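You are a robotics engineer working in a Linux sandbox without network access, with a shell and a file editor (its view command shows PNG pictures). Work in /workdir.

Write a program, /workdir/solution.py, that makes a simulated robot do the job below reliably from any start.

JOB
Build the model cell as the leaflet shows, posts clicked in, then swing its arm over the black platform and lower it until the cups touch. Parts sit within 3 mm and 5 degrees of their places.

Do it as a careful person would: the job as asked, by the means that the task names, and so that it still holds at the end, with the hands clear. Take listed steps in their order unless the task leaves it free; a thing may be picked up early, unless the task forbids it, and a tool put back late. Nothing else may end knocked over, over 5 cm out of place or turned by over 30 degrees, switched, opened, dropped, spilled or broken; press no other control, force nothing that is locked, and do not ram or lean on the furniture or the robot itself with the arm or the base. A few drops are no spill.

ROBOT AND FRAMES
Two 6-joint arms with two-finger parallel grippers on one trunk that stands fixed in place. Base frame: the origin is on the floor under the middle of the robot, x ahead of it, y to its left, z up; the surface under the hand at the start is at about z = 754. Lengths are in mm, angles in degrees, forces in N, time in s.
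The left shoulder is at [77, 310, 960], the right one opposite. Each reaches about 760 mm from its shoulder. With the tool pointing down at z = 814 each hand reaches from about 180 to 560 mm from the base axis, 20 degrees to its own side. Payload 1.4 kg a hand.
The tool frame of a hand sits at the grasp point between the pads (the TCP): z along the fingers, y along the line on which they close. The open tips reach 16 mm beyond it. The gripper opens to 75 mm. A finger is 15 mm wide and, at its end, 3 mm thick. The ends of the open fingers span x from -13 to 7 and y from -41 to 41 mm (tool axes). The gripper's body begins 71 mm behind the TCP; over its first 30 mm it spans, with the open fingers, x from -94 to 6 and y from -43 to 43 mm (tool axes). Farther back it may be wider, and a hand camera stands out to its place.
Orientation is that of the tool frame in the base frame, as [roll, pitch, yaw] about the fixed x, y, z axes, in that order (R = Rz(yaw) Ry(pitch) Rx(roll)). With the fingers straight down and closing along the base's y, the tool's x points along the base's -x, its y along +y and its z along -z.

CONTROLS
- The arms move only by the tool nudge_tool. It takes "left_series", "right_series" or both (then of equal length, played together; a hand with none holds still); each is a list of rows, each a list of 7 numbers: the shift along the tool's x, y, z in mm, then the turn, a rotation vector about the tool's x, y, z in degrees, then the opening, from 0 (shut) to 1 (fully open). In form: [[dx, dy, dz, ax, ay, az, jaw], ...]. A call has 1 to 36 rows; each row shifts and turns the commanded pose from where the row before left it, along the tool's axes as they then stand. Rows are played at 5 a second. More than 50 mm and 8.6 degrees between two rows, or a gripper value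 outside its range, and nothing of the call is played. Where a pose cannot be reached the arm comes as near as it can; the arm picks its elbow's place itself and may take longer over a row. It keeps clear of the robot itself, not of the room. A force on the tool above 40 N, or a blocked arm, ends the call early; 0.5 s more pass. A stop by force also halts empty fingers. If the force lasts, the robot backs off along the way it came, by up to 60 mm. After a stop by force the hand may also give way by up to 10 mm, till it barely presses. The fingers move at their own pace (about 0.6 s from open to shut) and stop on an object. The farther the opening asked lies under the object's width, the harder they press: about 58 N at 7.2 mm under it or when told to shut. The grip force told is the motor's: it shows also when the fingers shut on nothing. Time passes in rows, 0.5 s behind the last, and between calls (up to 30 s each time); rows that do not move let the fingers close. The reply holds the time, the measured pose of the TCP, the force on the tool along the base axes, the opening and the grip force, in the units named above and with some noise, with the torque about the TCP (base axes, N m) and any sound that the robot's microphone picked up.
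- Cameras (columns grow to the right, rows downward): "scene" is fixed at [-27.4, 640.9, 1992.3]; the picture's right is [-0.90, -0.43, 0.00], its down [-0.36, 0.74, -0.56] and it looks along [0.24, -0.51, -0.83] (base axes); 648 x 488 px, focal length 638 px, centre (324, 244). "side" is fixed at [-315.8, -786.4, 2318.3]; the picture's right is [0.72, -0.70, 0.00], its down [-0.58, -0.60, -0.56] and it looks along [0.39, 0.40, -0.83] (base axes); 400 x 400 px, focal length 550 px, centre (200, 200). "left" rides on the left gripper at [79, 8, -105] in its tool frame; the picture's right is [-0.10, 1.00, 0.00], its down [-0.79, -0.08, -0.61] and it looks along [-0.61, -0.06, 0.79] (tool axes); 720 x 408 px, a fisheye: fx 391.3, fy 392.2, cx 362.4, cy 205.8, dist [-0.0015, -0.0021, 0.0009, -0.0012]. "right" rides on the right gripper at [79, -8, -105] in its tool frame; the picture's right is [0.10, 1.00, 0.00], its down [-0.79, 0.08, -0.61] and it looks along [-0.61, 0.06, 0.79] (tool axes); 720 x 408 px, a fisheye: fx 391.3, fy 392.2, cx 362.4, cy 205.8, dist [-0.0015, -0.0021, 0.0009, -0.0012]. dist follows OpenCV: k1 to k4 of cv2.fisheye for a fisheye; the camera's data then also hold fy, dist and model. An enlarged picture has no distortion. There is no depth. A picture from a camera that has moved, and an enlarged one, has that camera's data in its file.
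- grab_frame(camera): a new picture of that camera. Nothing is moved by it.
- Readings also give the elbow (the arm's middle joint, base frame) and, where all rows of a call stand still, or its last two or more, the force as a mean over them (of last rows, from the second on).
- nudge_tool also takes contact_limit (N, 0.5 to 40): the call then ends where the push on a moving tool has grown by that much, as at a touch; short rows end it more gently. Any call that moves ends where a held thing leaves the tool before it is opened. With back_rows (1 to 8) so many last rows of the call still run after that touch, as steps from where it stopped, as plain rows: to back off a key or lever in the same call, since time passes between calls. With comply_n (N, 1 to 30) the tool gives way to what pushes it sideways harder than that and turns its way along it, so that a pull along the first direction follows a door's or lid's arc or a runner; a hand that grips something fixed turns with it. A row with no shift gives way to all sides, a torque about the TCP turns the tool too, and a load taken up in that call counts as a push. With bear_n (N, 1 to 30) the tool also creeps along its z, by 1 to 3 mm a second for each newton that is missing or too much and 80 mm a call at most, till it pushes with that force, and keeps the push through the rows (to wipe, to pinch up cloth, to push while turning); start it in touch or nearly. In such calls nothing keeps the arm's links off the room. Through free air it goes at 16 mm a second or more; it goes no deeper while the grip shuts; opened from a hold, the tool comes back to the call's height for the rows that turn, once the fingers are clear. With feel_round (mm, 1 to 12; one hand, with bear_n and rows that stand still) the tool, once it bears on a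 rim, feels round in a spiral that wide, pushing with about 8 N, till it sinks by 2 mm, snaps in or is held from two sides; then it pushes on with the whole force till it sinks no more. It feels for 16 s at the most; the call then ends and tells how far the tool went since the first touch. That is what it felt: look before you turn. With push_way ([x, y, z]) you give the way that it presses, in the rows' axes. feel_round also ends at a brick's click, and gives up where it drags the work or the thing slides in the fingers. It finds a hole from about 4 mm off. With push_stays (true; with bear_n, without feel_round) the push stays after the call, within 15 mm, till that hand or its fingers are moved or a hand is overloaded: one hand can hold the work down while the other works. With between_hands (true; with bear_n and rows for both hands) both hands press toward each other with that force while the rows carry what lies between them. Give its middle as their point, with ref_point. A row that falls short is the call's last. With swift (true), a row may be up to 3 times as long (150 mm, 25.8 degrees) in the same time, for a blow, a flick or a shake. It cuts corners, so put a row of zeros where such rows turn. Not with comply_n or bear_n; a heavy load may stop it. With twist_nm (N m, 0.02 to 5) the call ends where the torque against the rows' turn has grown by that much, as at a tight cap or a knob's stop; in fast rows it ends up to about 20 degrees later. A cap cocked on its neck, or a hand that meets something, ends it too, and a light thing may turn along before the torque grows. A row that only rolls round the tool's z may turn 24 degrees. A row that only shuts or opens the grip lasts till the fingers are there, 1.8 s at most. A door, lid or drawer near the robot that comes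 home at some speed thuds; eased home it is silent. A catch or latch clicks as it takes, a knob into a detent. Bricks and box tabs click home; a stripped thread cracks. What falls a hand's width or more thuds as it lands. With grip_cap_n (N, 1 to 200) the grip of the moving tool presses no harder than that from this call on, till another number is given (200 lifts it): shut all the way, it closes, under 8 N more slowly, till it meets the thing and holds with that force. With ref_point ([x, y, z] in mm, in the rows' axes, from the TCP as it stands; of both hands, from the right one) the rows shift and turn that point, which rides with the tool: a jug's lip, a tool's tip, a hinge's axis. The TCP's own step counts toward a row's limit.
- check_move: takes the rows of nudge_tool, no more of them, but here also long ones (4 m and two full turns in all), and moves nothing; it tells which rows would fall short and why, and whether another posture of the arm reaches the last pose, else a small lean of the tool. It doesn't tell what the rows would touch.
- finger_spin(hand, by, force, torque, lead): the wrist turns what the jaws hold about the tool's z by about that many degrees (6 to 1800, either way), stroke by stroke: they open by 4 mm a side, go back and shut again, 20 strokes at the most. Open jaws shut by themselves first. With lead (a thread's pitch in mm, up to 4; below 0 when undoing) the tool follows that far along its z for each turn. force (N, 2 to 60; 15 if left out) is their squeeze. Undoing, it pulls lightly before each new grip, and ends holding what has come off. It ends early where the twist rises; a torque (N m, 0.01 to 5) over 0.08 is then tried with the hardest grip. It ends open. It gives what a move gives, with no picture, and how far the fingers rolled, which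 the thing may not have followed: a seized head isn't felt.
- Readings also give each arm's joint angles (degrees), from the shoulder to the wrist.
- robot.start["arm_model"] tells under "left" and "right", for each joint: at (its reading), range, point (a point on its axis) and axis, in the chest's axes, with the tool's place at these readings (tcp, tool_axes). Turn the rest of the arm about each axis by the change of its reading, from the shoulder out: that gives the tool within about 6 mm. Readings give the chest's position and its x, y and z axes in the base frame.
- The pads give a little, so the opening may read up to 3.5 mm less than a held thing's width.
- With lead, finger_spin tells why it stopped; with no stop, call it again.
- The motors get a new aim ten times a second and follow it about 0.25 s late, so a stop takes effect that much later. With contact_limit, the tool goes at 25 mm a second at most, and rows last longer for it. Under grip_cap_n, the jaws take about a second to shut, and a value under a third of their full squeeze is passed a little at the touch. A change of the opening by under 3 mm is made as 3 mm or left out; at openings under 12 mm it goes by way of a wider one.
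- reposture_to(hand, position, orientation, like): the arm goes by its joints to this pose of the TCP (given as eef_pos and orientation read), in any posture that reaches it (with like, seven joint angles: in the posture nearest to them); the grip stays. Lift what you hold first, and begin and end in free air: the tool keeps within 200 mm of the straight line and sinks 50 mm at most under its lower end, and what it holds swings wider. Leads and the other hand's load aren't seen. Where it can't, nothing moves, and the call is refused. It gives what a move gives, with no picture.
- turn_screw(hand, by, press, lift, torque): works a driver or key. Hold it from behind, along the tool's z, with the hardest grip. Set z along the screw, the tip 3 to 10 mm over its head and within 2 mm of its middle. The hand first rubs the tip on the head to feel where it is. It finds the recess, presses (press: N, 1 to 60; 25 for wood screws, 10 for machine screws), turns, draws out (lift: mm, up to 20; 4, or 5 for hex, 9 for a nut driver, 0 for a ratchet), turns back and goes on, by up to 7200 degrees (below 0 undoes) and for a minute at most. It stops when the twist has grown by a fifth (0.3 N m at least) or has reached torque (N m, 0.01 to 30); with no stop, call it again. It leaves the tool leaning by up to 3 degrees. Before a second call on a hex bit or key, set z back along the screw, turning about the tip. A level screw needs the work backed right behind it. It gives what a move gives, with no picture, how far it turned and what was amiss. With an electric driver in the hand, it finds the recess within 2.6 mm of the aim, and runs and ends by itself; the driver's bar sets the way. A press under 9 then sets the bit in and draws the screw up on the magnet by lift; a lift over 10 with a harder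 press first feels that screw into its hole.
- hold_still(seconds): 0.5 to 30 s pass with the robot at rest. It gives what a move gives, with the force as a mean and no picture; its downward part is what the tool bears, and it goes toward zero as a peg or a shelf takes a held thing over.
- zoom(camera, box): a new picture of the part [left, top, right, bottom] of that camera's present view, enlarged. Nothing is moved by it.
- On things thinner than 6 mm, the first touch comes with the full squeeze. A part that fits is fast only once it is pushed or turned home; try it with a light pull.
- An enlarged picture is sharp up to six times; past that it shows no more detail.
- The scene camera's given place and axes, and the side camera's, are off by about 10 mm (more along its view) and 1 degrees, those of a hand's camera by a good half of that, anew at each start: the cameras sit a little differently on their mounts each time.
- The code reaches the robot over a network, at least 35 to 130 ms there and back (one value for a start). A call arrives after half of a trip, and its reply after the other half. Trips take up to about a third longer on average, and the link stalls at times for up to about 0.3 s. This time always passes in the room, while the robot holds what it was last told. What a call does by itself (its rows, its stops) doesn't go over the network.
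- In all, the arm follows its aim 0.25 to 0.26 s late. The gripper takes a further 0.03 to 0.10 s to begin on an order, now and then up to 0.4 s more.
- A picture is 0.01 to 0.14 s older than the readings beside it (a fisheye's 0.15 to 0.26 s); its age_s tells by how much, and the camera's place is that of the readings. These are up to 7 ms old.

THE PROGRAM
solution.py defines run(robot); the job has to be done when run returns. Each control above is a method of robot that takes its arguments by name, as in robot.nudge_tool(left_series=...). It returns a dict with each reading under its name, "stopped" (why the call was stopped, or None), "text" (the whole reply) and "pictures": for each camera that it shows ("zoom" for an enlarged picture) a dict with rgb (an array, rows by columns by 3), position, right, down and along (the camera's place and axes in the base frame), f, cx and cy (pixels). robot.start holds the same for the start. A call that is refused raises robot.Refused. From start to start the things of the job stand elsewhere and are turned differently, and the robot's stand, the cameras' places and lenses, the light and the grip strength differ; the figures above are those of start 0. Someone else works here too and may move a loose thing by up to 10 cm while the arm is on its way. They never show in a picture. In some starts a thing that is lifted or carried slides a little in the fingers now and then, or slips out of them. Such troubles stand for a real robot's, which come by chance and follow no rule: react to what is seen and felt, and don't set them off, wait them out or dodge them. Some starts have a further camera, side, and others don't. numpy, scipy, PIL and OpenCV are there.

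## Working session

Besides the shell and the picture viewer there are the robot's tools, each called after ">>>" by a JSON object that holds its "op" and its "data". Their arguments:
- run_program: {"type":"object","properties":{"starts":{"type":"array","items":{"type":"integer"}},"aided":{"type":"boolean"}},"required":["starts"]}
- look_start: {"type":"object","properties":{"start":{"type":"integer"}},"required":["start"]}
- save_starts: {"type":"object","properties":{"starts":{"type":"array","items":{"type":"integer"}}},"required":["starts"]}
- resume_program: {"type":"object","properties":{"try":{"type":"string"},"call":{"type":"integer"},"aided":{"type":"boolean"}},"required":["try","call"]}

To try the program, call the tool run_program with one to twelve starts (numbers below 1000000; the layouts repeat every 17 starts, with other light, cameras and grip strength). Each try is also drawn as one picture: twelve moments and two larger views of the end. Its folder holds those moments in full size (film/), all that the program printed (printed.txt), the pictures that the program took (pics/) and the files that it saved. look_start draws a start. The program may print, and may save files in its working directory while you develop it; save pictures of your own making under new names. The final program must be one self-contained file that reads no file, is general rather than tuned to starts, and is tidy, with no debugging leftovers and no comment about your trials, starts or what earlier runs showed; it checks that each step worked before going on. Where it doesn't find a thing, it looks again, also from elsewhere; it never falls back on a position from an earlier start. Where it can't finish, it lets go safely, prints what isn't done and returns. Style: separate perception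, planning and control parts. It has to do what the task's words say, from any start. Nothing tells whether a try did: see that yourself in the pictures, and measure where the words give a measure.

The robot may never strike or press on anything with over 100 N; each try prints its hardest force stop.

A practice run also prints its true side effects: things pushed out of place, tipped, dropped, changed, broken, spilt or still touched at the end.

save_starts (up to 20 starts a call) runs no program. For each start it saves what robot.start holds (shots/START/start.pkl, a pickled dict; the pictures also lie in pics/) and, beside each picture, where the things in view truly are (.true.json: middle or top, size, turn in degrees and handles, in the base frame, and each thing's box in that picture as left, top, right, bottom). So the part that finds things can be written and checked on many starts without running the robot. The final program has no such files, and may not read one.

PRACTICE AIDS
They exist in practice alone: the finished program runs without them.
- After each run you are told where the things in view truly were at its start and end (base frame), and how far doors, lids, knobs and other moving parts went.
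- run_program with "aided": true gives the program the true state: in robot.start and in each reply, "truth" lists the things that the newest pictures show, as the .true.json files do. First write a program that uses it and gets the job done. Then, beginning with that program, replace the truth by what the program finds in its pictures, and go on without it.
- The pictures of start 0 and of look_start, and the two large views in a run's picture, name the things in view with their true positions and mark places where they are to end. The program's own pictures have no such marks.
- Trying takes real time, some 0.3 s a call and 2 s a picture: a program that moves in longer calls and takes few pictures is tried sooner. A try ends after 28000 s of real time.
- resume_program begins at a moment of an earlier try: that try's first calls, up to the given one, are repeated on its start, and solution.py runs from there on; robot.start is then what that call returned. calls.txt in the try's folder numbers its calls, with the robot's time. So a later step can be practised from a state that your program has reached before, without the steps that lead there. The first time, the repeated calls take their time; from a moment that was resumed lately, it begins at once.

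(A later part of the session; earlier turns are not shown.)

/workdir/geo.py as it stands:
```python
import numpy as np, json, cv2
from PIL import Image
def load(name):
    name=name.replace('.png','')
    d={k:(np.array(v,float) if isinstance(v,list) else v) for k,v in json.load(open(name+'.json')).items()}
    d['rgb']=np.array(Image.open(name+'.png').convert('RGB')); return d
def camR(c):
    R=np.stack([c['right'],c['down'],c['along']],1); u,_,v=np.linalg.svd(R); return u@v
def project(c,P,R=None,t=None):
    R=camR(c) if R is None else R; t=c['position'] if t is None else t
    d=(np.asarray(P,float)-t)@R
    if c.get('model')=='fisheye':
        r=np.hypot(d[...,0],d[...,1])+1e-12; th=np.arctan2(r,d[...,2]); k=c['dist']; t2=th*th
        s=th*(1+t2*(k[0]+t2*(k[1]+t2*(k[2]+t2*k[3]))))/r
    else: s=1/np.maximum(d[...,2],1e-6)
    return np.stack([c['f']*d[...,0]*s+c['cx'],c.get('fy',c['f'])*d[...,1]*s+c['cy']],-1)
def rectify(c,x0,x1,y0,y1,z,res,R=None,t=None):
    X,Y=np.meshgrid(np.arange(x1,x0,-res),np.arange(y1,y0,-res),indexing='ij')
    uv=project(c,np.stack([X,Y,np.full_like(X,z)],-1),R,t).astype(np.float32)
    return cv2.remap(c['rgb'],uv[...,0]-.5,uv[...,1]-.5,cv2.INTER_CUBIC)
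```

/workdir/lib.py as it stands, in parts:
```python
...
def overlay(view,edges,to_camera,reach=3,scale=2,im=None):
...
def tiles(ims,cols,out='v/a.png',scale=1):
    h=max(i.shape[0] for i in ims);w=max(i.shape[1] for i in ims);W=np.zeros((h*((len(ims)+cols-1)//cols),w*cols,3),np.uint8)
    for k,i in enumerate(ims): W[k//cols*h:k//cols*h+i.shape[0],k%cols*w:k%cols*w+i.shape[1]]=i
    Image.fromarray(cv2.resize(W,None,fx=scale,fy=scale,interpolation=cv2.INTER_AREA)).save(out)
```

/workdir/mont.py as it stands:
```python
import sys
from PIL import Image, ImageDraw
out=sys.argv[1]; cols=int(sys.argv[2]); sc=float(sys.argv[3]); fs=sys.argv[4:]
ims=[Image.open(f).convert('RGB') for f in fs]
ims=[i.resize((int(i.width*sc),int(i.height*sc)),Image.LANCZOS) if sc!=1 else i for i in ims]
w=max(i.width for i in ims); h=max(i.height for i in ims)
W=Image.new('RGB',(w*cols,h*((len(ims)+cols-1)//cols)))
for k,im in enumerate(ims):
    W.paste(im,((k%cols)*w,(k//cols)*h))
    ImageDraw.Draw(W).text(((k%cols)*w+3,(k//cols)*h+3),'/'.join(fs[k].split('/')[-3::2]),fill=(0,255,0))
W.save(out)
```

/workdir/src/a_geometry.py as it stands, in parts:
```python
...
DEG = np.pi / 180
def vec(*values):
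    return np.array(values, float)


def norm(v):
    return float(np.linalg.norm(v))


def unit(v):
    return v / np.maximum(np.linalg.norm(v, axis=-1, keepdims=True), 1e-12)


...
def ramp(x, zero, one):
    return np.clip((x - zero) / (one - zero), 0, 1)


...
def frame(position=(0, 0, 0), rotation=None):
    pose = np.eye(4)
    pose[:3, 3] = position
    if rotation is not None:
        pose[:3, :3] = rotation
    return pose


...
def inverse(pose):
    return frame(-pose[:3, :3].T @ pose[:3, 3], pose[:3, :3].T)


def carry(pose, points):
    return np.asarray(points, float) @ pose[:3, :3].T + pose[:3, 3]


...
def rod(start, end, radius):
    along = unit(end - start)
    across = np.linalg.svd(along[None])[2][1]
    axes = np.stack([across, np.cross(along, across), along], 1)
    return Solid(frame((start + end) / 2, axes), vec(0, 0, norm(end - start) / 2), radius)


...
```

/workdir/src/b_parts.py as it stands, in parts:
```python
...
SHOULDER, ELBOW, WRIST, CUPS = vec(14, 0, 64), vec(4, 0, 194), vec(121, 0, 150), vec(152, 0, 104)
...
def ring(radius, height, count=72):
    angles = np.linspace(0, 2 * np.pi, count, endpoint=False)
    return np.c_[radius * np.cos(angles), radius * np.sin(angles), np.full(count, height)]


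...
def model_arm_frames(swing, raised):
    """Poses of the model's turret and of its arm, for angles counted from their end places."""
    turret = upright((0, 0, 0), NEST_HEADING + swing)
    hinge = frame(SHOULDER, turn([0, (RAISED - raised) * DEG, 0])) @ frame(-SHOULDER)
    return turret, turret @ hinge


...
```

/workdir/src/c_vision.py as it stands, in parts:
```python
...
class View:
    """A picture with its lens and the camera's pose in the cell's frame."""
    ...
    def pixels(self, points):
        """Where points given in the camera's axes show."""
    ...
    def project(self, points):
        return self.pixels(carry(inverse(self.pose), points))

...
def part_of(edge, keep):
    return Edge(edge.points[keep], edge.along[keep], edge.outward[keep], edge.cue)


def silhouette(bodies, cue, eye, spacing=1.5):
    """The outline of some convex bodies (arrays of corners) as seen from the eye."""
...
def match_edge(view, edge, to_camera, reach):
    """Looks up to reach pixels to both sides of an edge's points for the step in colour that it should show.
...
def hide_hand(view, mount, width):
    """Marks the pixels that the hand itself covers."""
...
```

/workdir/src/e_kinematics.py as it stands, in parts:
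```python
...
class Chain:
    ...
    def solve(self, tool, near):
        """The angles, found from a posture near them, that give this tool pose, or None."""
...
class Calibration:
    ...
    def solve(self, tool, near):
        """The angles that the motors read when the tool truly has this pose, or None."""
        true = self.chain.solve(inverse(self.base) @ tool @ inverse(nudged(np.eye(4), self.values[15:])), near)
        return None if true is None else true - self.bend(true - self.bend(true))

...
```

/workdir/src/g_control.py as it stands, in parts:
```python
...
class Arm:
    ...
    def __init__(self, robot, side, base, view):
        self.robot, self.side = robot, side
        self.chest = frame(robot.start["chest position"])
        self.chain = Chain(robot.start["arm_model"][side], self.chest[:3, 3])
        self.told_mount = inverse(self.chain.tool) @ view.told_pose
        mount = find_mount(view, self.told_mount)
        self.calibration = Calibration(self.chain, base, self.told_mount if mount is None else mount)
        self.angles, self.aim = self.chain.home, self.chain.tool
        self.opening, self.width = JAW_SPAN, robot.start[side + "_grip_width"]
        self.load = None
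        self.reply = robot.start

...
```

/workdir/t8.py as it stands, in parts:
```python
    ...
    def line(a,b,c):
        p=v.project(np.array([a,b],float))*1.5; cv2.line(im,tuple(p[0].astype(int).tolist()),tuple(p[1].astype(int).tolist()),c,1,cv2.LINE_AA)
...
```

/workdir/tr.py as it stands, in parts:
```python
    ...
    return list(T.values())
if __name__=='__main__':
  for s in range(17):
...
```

>>> {"op": "run_program", "data": {"starts": [2], "aided": true}}

```text
start 2: the program ran to its end; ended at 62 s after 32 calls; force stops 0; side effects: none; picture: runs/018_start2/film.png
truly, at the start (base frame, mm): model platform middle [299.0, -465.0, 749.0], turned -131.0 degrees; model cheese middle [571.0, 146.0, 755.0], turned -88.0 degrees; model cheese middle [326.0, 212.0, 755.0], turned 40.0 degrees; model cheese middle [236.0, 265.0, 755.0], turned -63.0 degrees; magazine post middle [490.0, 218.0, 808.0], turned -90.0 degrees; magazine post middle [490.0, 170.0, 808.0], turned -90.0 degrees; magazine post middle [490.0, 122.0, 808.0], turned -90.0 degrees; model arm middle [458.0, -146.0, 907.0], turned to 35.0 degrees (shut -6.0, open 40.0); model arm turret middle [446.0, -115.0, 803.0], turned to 70.0 degrees (shut -25.0, open 85.0); model cell leaflet middle [709.0, -128.0, 873.0], turned -103.0 degrees
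truly, at the end (base frame, mm): model platform middle [299.0, -465.0, 749.0], turned -131.0 degrees; model cheese middle [571.0, 146.0, 755.0], turned -88.0 degrees; model cheese middle [326.0, 212.0, 755.0], turned 40.0 degrees; model cheese middle [236.0, 265.0, 755.0], turned -63.0 degrees; magazine post middle [490.0, 218.0, 808.0], turned -90.0 degrees; magazine post middle [490.0, 170.0, 808.0], turned -90.0 degrees; magazine post middle [490.0, 122.0, 808.0], turned -90.0 degrees; model arm middle [458.0, -146.0, 907.0], turned to 35.0 degrees (shut -6.0, open 40.0); model arm turret middle [446.0, -115.0, 803.0], turned to 70.0 degrees (shut -25.0, open 85.0); model cell leaflet middle [709.0, -128.0, 873.0], turned -103.0 degrees
truly, parts that move: model arm turns from -6 (shut) to 40 (open) degrees: 35 at the start, 35 to 35 on the way, 35 at the end; model arm turret turns from -25 (shut) to 85 (open) degrees: 70 at the start, 70 to 70 on the way, 70 at the end
```

```bash
cd /workdir && grep "room\|TROU\|plate" runs/018_start2/out.txt | tail -18 | cut -c1-120; python3 mont.py v/a.png 3 0.92 $(ls runs/018_start2/pics/*_right.png | tail -n +6)
```

```text
  33.8 c13   plate sh 1.00 n 350 rot [-0.17 -0.14 -0.11] tcp [1.7 0.  0. ]
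  39.2 c15   plate sh 0.91 n 241 rot [ 0.29  0.05 -0.11] tcp [-1.3 -0.5  0.6]
  42.3 c17   plate sh 0.94 n 192 rot [ 0.11  0.06 -0.07] tcp [-0.3 -0.8 -0.6]
  58.0 c20 room 38.75667803961592
  70.0 c22   plate sh 0.99 n 190 rot [-0.06  0.27 -0.01] tcp [-1.4 -0.8 -1.2]
  70.0 c22 room 67.27254203324267
  73.8 c24   plate sh 0.97 n 187 rot [-0.    0.09  0.13] tcp [-0.2 -0.3 -0.9]
  73.8 c24 room None
  73.8 c24 room None
  73.9 c24 room 57.71901432655034
  76.9 c26   plate sh 0.95 n 136 rot [-0.05 -0.04  0.06] tcp [-0.1 -0.3 -0.3]
  76.9 c26 room 97.26117469803164
  79.0 c28   plate sh 0.99 n 176 rot [-0.01 -0.02 -0.1 ] tcp [ 0.  -1.1 -0.1]
  79.0 c28 room 36.76577123966
  82.6 c30   plate sh 0.71 n 118 rot [0.01 0.07 0.08] tcp [-0.1 -0.4 -0.6]
  82.6 c30 room 43.162378492981304
  87.3 c32   plate sh 1.00 n 64 rot [ 0.07  0.07 -0.06] tcp [-0.4 -0.1 -0.2]
  87.3 c32 room None
```

View /workdir/v/a.png

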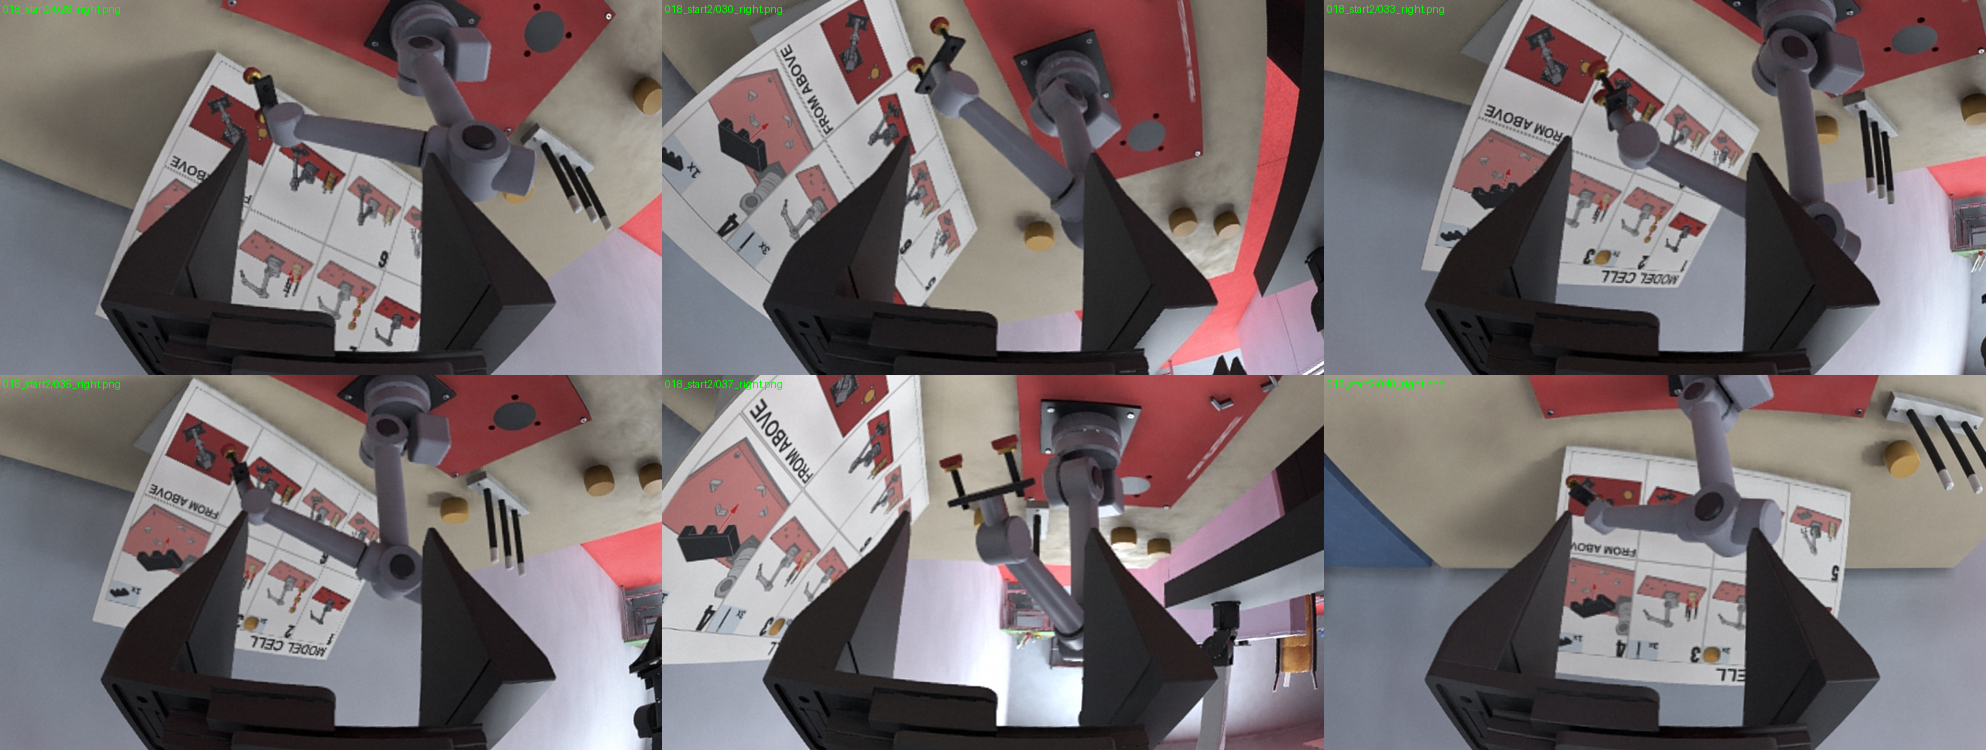

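```bash
cd /workdir && cat > t21.py <<'E'
from lib import *
R='runs/018_start2/'
rec=pickle.load(open(R+'rec.pkl','rb'))
ps=[r for r in rec if r['what']=='plate'][-6:]
fs=sorted(glob.glob(R+'pics/*_right.png'))[-6:]
V=[]
for r,f in zip(ps,fs):
    v=View(load(f)); v.pose=r['pose']; V.append(v)
_,fr=model_arm_frames(70,35)
if __name__=='__main__':
  ims=[]
  for v in (V[0],V[2]):
    X,Z=np.meshgrid(np.arange(-50,190,.25),np.arange(240,20,-.25))
    px=v.project(carry(fr,np.stack([X,0*X,Z],-1)))
    im=np.clip(cv2.remap(v.rgb,px[...,0].astype('f4')-.5,px[...,1].astype('f4')-.5,cv2.INTER_CUBIC)*1.3,0,255).astype(np.uint8)
    for x in range(-40,190,20): cv2.line(im,((x+50)*4,0),((x+50)*4,12),(0,255,0)); cv2.putText(im,str(x),((x+50)*4-10,25),0,.4,(0,255,0))
    for z in range(40,240,20):
        cv2.putText(im,str(z),(0,(240-z)*4),0,.4,(0,255,0))
        for x in range(-40,190,20): cv2.circle(im,((x+50)*4,(240-z)*4),2,(0,255,0),-1)
    for p in (SHOULDER,ELBOW,WRIST,CUPS): cv2.circle(im,(int(p[0]+50)*4,int(240-p[2])*4),5,(0,255,255),1)
    ims.append(im); print(carry(inverse(fr),v.pose[:3,3]))
  tiles(ims,2)
  s=pickle.load(open('shots/2/start.pkl','rb')); print(s['arm_model']['right']['range'])
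E
python3 t21.py
```

```text
[  68.66 -144.78  345.79]
[ 119.85 -213.98  224.66]
[[-148.0, 173.0], [-88.0, 118.0], [0.0, 0.0], [2.0, 175.0], [-88.0, 88.0], [2.0, 178.0], [-118.0, 118.0]]
```

View /workdir/v/a.png

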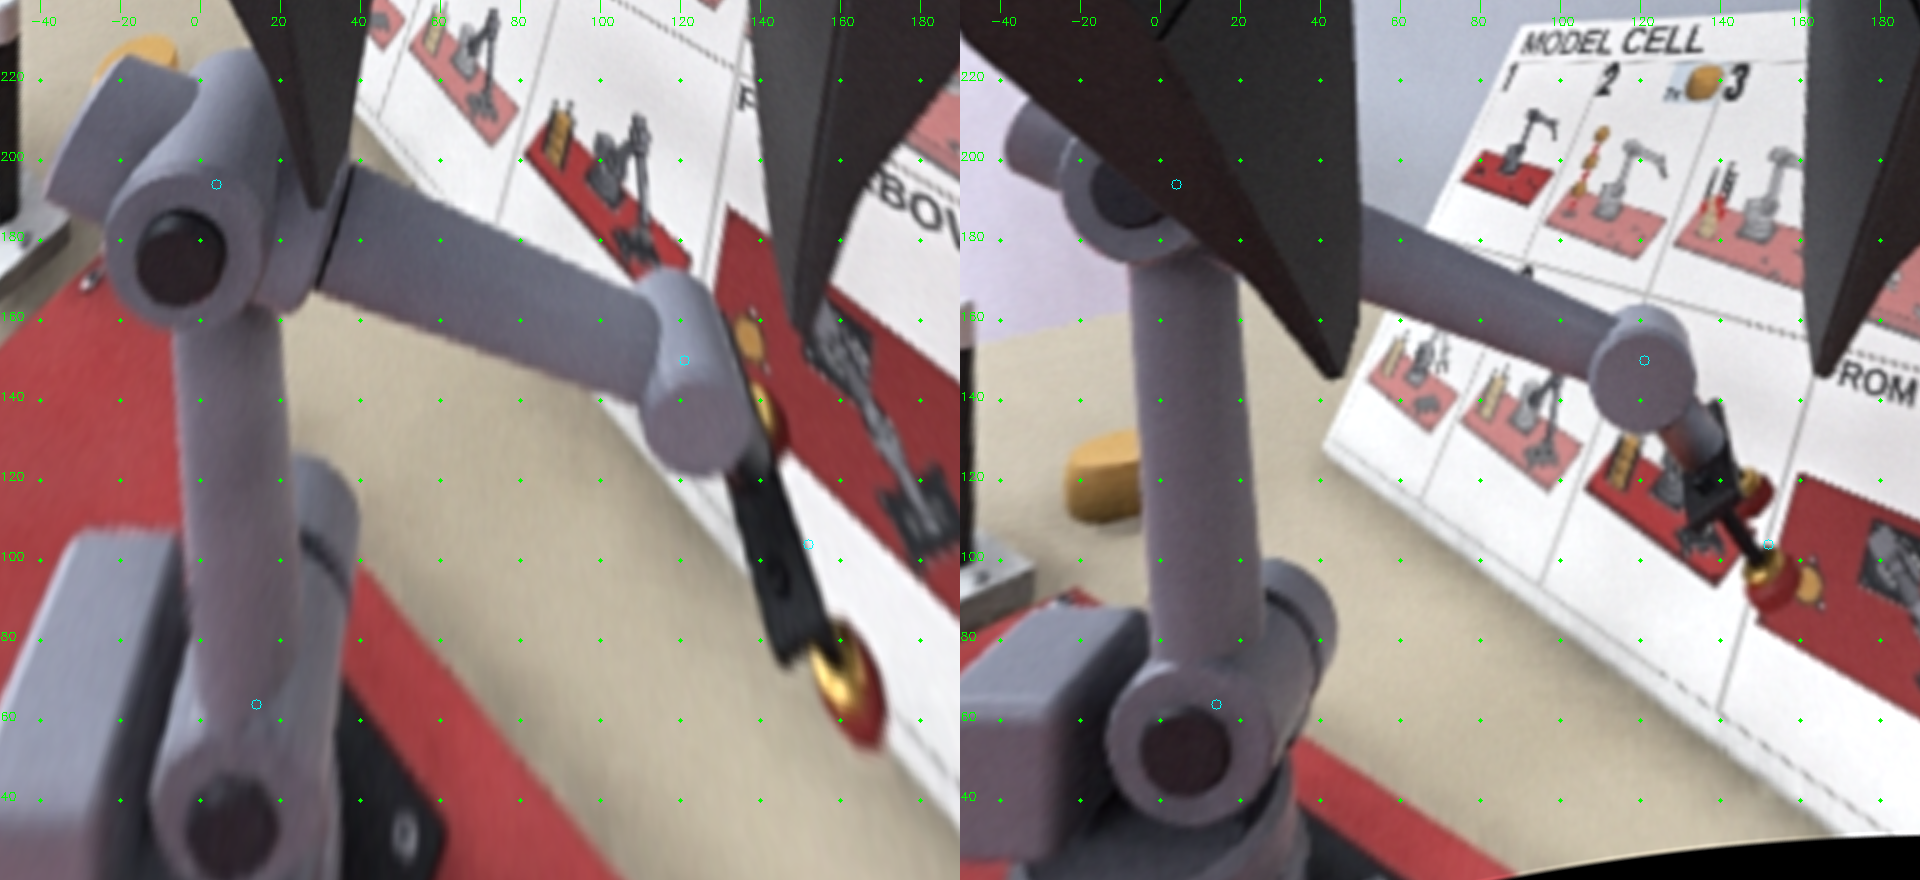

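```bash
cd /workdir && cat > t22.py <<'E'
from t21 import *
from scipy.spatial import cKDTree
def cone(a,b,ra,rb):
    p=rod(a,b,1).pose; h=norm(b-a)/2
    return carry(p,np.vstack([ring(ra,-h,36),ring(rb,h,36)]))
def grey_inside(inner,outer):
    return ramp(inner.golden,-0.08,-0.14)*(1-inner.red)*ramp(inner.light,0.2,0.3)*ramp(inner.light,1.5,1.2)
def red_cup(inner,outer): return inner.red*(1-outer.red)
Y=vec(0,1,0)
def bodies(s):
    E=vec(s[0],0,s[1]);W=vec(s[2],0,s[3]); f=unit(W-E);u=unit(E-SHOULDER); d=vec(np.sin(35*DEG),0,-np.cos(35*DEG)); C=vec(s[10],0,s[11])
    return [cone(SHOULDER,E,s[4],s[5]),cone(E,W,s[6],s[7]),cone(W-s[9]*Y,W+s[9]*Y,s[8],s[8])]+[cone(C+k*s[12]*Y-s[14]*d,C+k*s[12]*Y,s[13],s[13]) for k in (-1,1)]
def outline(s,eye,sp=1.5,cut=True):
    B=bodies(s); E=vec(s[0],0,s[1]);W=vec(s[2],0,s[3])
    es=[silhouette([b],c,eye,sp)[0] for b,c in zip(B,[grey_inside]*3+[red_cup]*2)]
    if cut:
        es[0]=part_of(es[0],abs(es[0].points[:,2]-130)<35); es[1]=part_of(es[1],abs(es[1].points[:,0]-70)<30)
        es[2]=part_of(es[2],es[2].points[:,0]>118)
    return es
s0=np.array([4,194,121,150,13,13,13.5,8.5,12.5,11,152,104,19,7,4.]);s=s0.copy()
for v in V:
    v.hidden[:]=0; hide_hand(v,frame((79,-8,-105),np.array([[.1,1,0],[-.79,.08,-.61],[-.61,.06,.79]]).T),75)
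for reach in (8,5,3,3):
    T=[inverse(v.pose)@fr for v in V]
    obs=[[match_edge(v,e,tc,reach)[1:3] for e in outline(s,inverse(tc)[:3,3])] for v,tc in zip(V,T)]
    def res(s):
        out=[(s-s0)/2]
        for v,tc,o in zip(V,T,obs):
            for e,(q,n) in zip(outline(s,inverse(tc)[:3,3],.3,False),o):
                if len(q):
                    px=v.pixels(carry(tc,e.points)); i=cKDTree(px).query(q)[1]; out.append(np.sum((px[i]-q)*n,1)/0.5)
        return np.concatenate(out)
    for it in range(3):
        r=res(s);J=np.stack([(res(s+d)-res(s-d))/.4 for d in np.eye(len(s))*.2],1); w=1/(1+(r/reach*2)**2); w[:len(s)]=1
        s=s-np.linalg.solve(J.T@(J*w[:,None])+0.5*np.eye(len(s)),J.T@(w*r))
    print(s,len(r),np.median(abs(r))/2)
tiles([overlay(v,outline(s,inverse(tc)[:3,3]),tc)[0:560,400:1100] for v,tc in zip(V,T)],3,scale=.92)
E
python3 t22.py
```

```text
[  4.04 196.41 120.67 148.36  12.85  11.69  12.68   8.45  12.93   9.87 151.47 103.8   19.23   6.62   4.26] 1535 0.32793053469526595
[  4.09 196.54 120.52 148.29  12.73  11.78  12.6    8.44  13.1    9.74 151.54 103.78  19.04   6.55   4.73] 1495 0.28762299330115254
[  4.11 196.55 120.43 148.32  12.73  11.8   12.52   8.46  13.16   9.7  151.49 103.77  18.99   6.6    4.81] 1470 0.268811751877922
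[  4.12 196.58 120.42 148.31  12.73  11.79  12.5    8.47  13.17   9.7  151.51 103.77  18.96   6.58   4.83] 1469 0.26996249001891937
```

```bash
cd /workdir && ls && wc -l src/* && cat build.sh exp.sh
```

```text
__pycache__
body.py
build.sh
calib0.py
calib1.py
calib2.py
dev.py
e1.py
e2.py
e3.py
e4.py
e5.py
exp.sh
fixedcams.pkl
geo.py
lib.py
mont.py
pics
poses.pkl
runs
shots
solution.py
src
start0
t1.py
t10.py
t11.py
t12.py
t2.py
t20.py
t21.py
t22.py
t3.py
t4.py
t5.py
t6.py
t7.py
t8.py
t9.py
tr.py
v
  173 src/a_geometry.py
   93 src/b_parts.py
  308 src/c_vision.py
  225 src/d_finding.py
  118 src/e_kinematics.py
  129 src/f_planning.py
  148 src/g_control.py
  331 src/h_job.py
   93 src/z_dev.py
 1618 total
#!/bin/bash
# build.sh [final]
cd /workdir
if [ "$1" = final ]; then cat src/[a-y]_*.py > solution.py; else cat src/[a-z]_*.py > solution.py; fi
python3 -m py_compile solution.py && wc -l solution.py
#!/bin/bash
# usage: exp.sh experiment_file [try_dir call]
cd /workdir; ./build.sh >/dev/null; cat $1 >> solution.py
if [ -n "$2" ]; then python3 - "$2" "$3" >> solution.py <<'P'
import sys,pickle,zlib,base64
s=pickle.load(open('runs/'+sys.argv[1]+'/states.pkl','rb'))[int(sys.argv[2])]
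print("\nimport zlib as _z, base64 as _b\n_CALL=%s\n_STATE=_z.decompress(_b.b64decode(%r))"%(sys.argv[2],base64.b64encode(zlib.compress(s))))
P
fi; python3 -c "exec(compile(open('solution.py').read().replace(\"open('out.txt'\",\"open('/tmp/out.txt'\"),'s','exec'))"; wc solution.py
```

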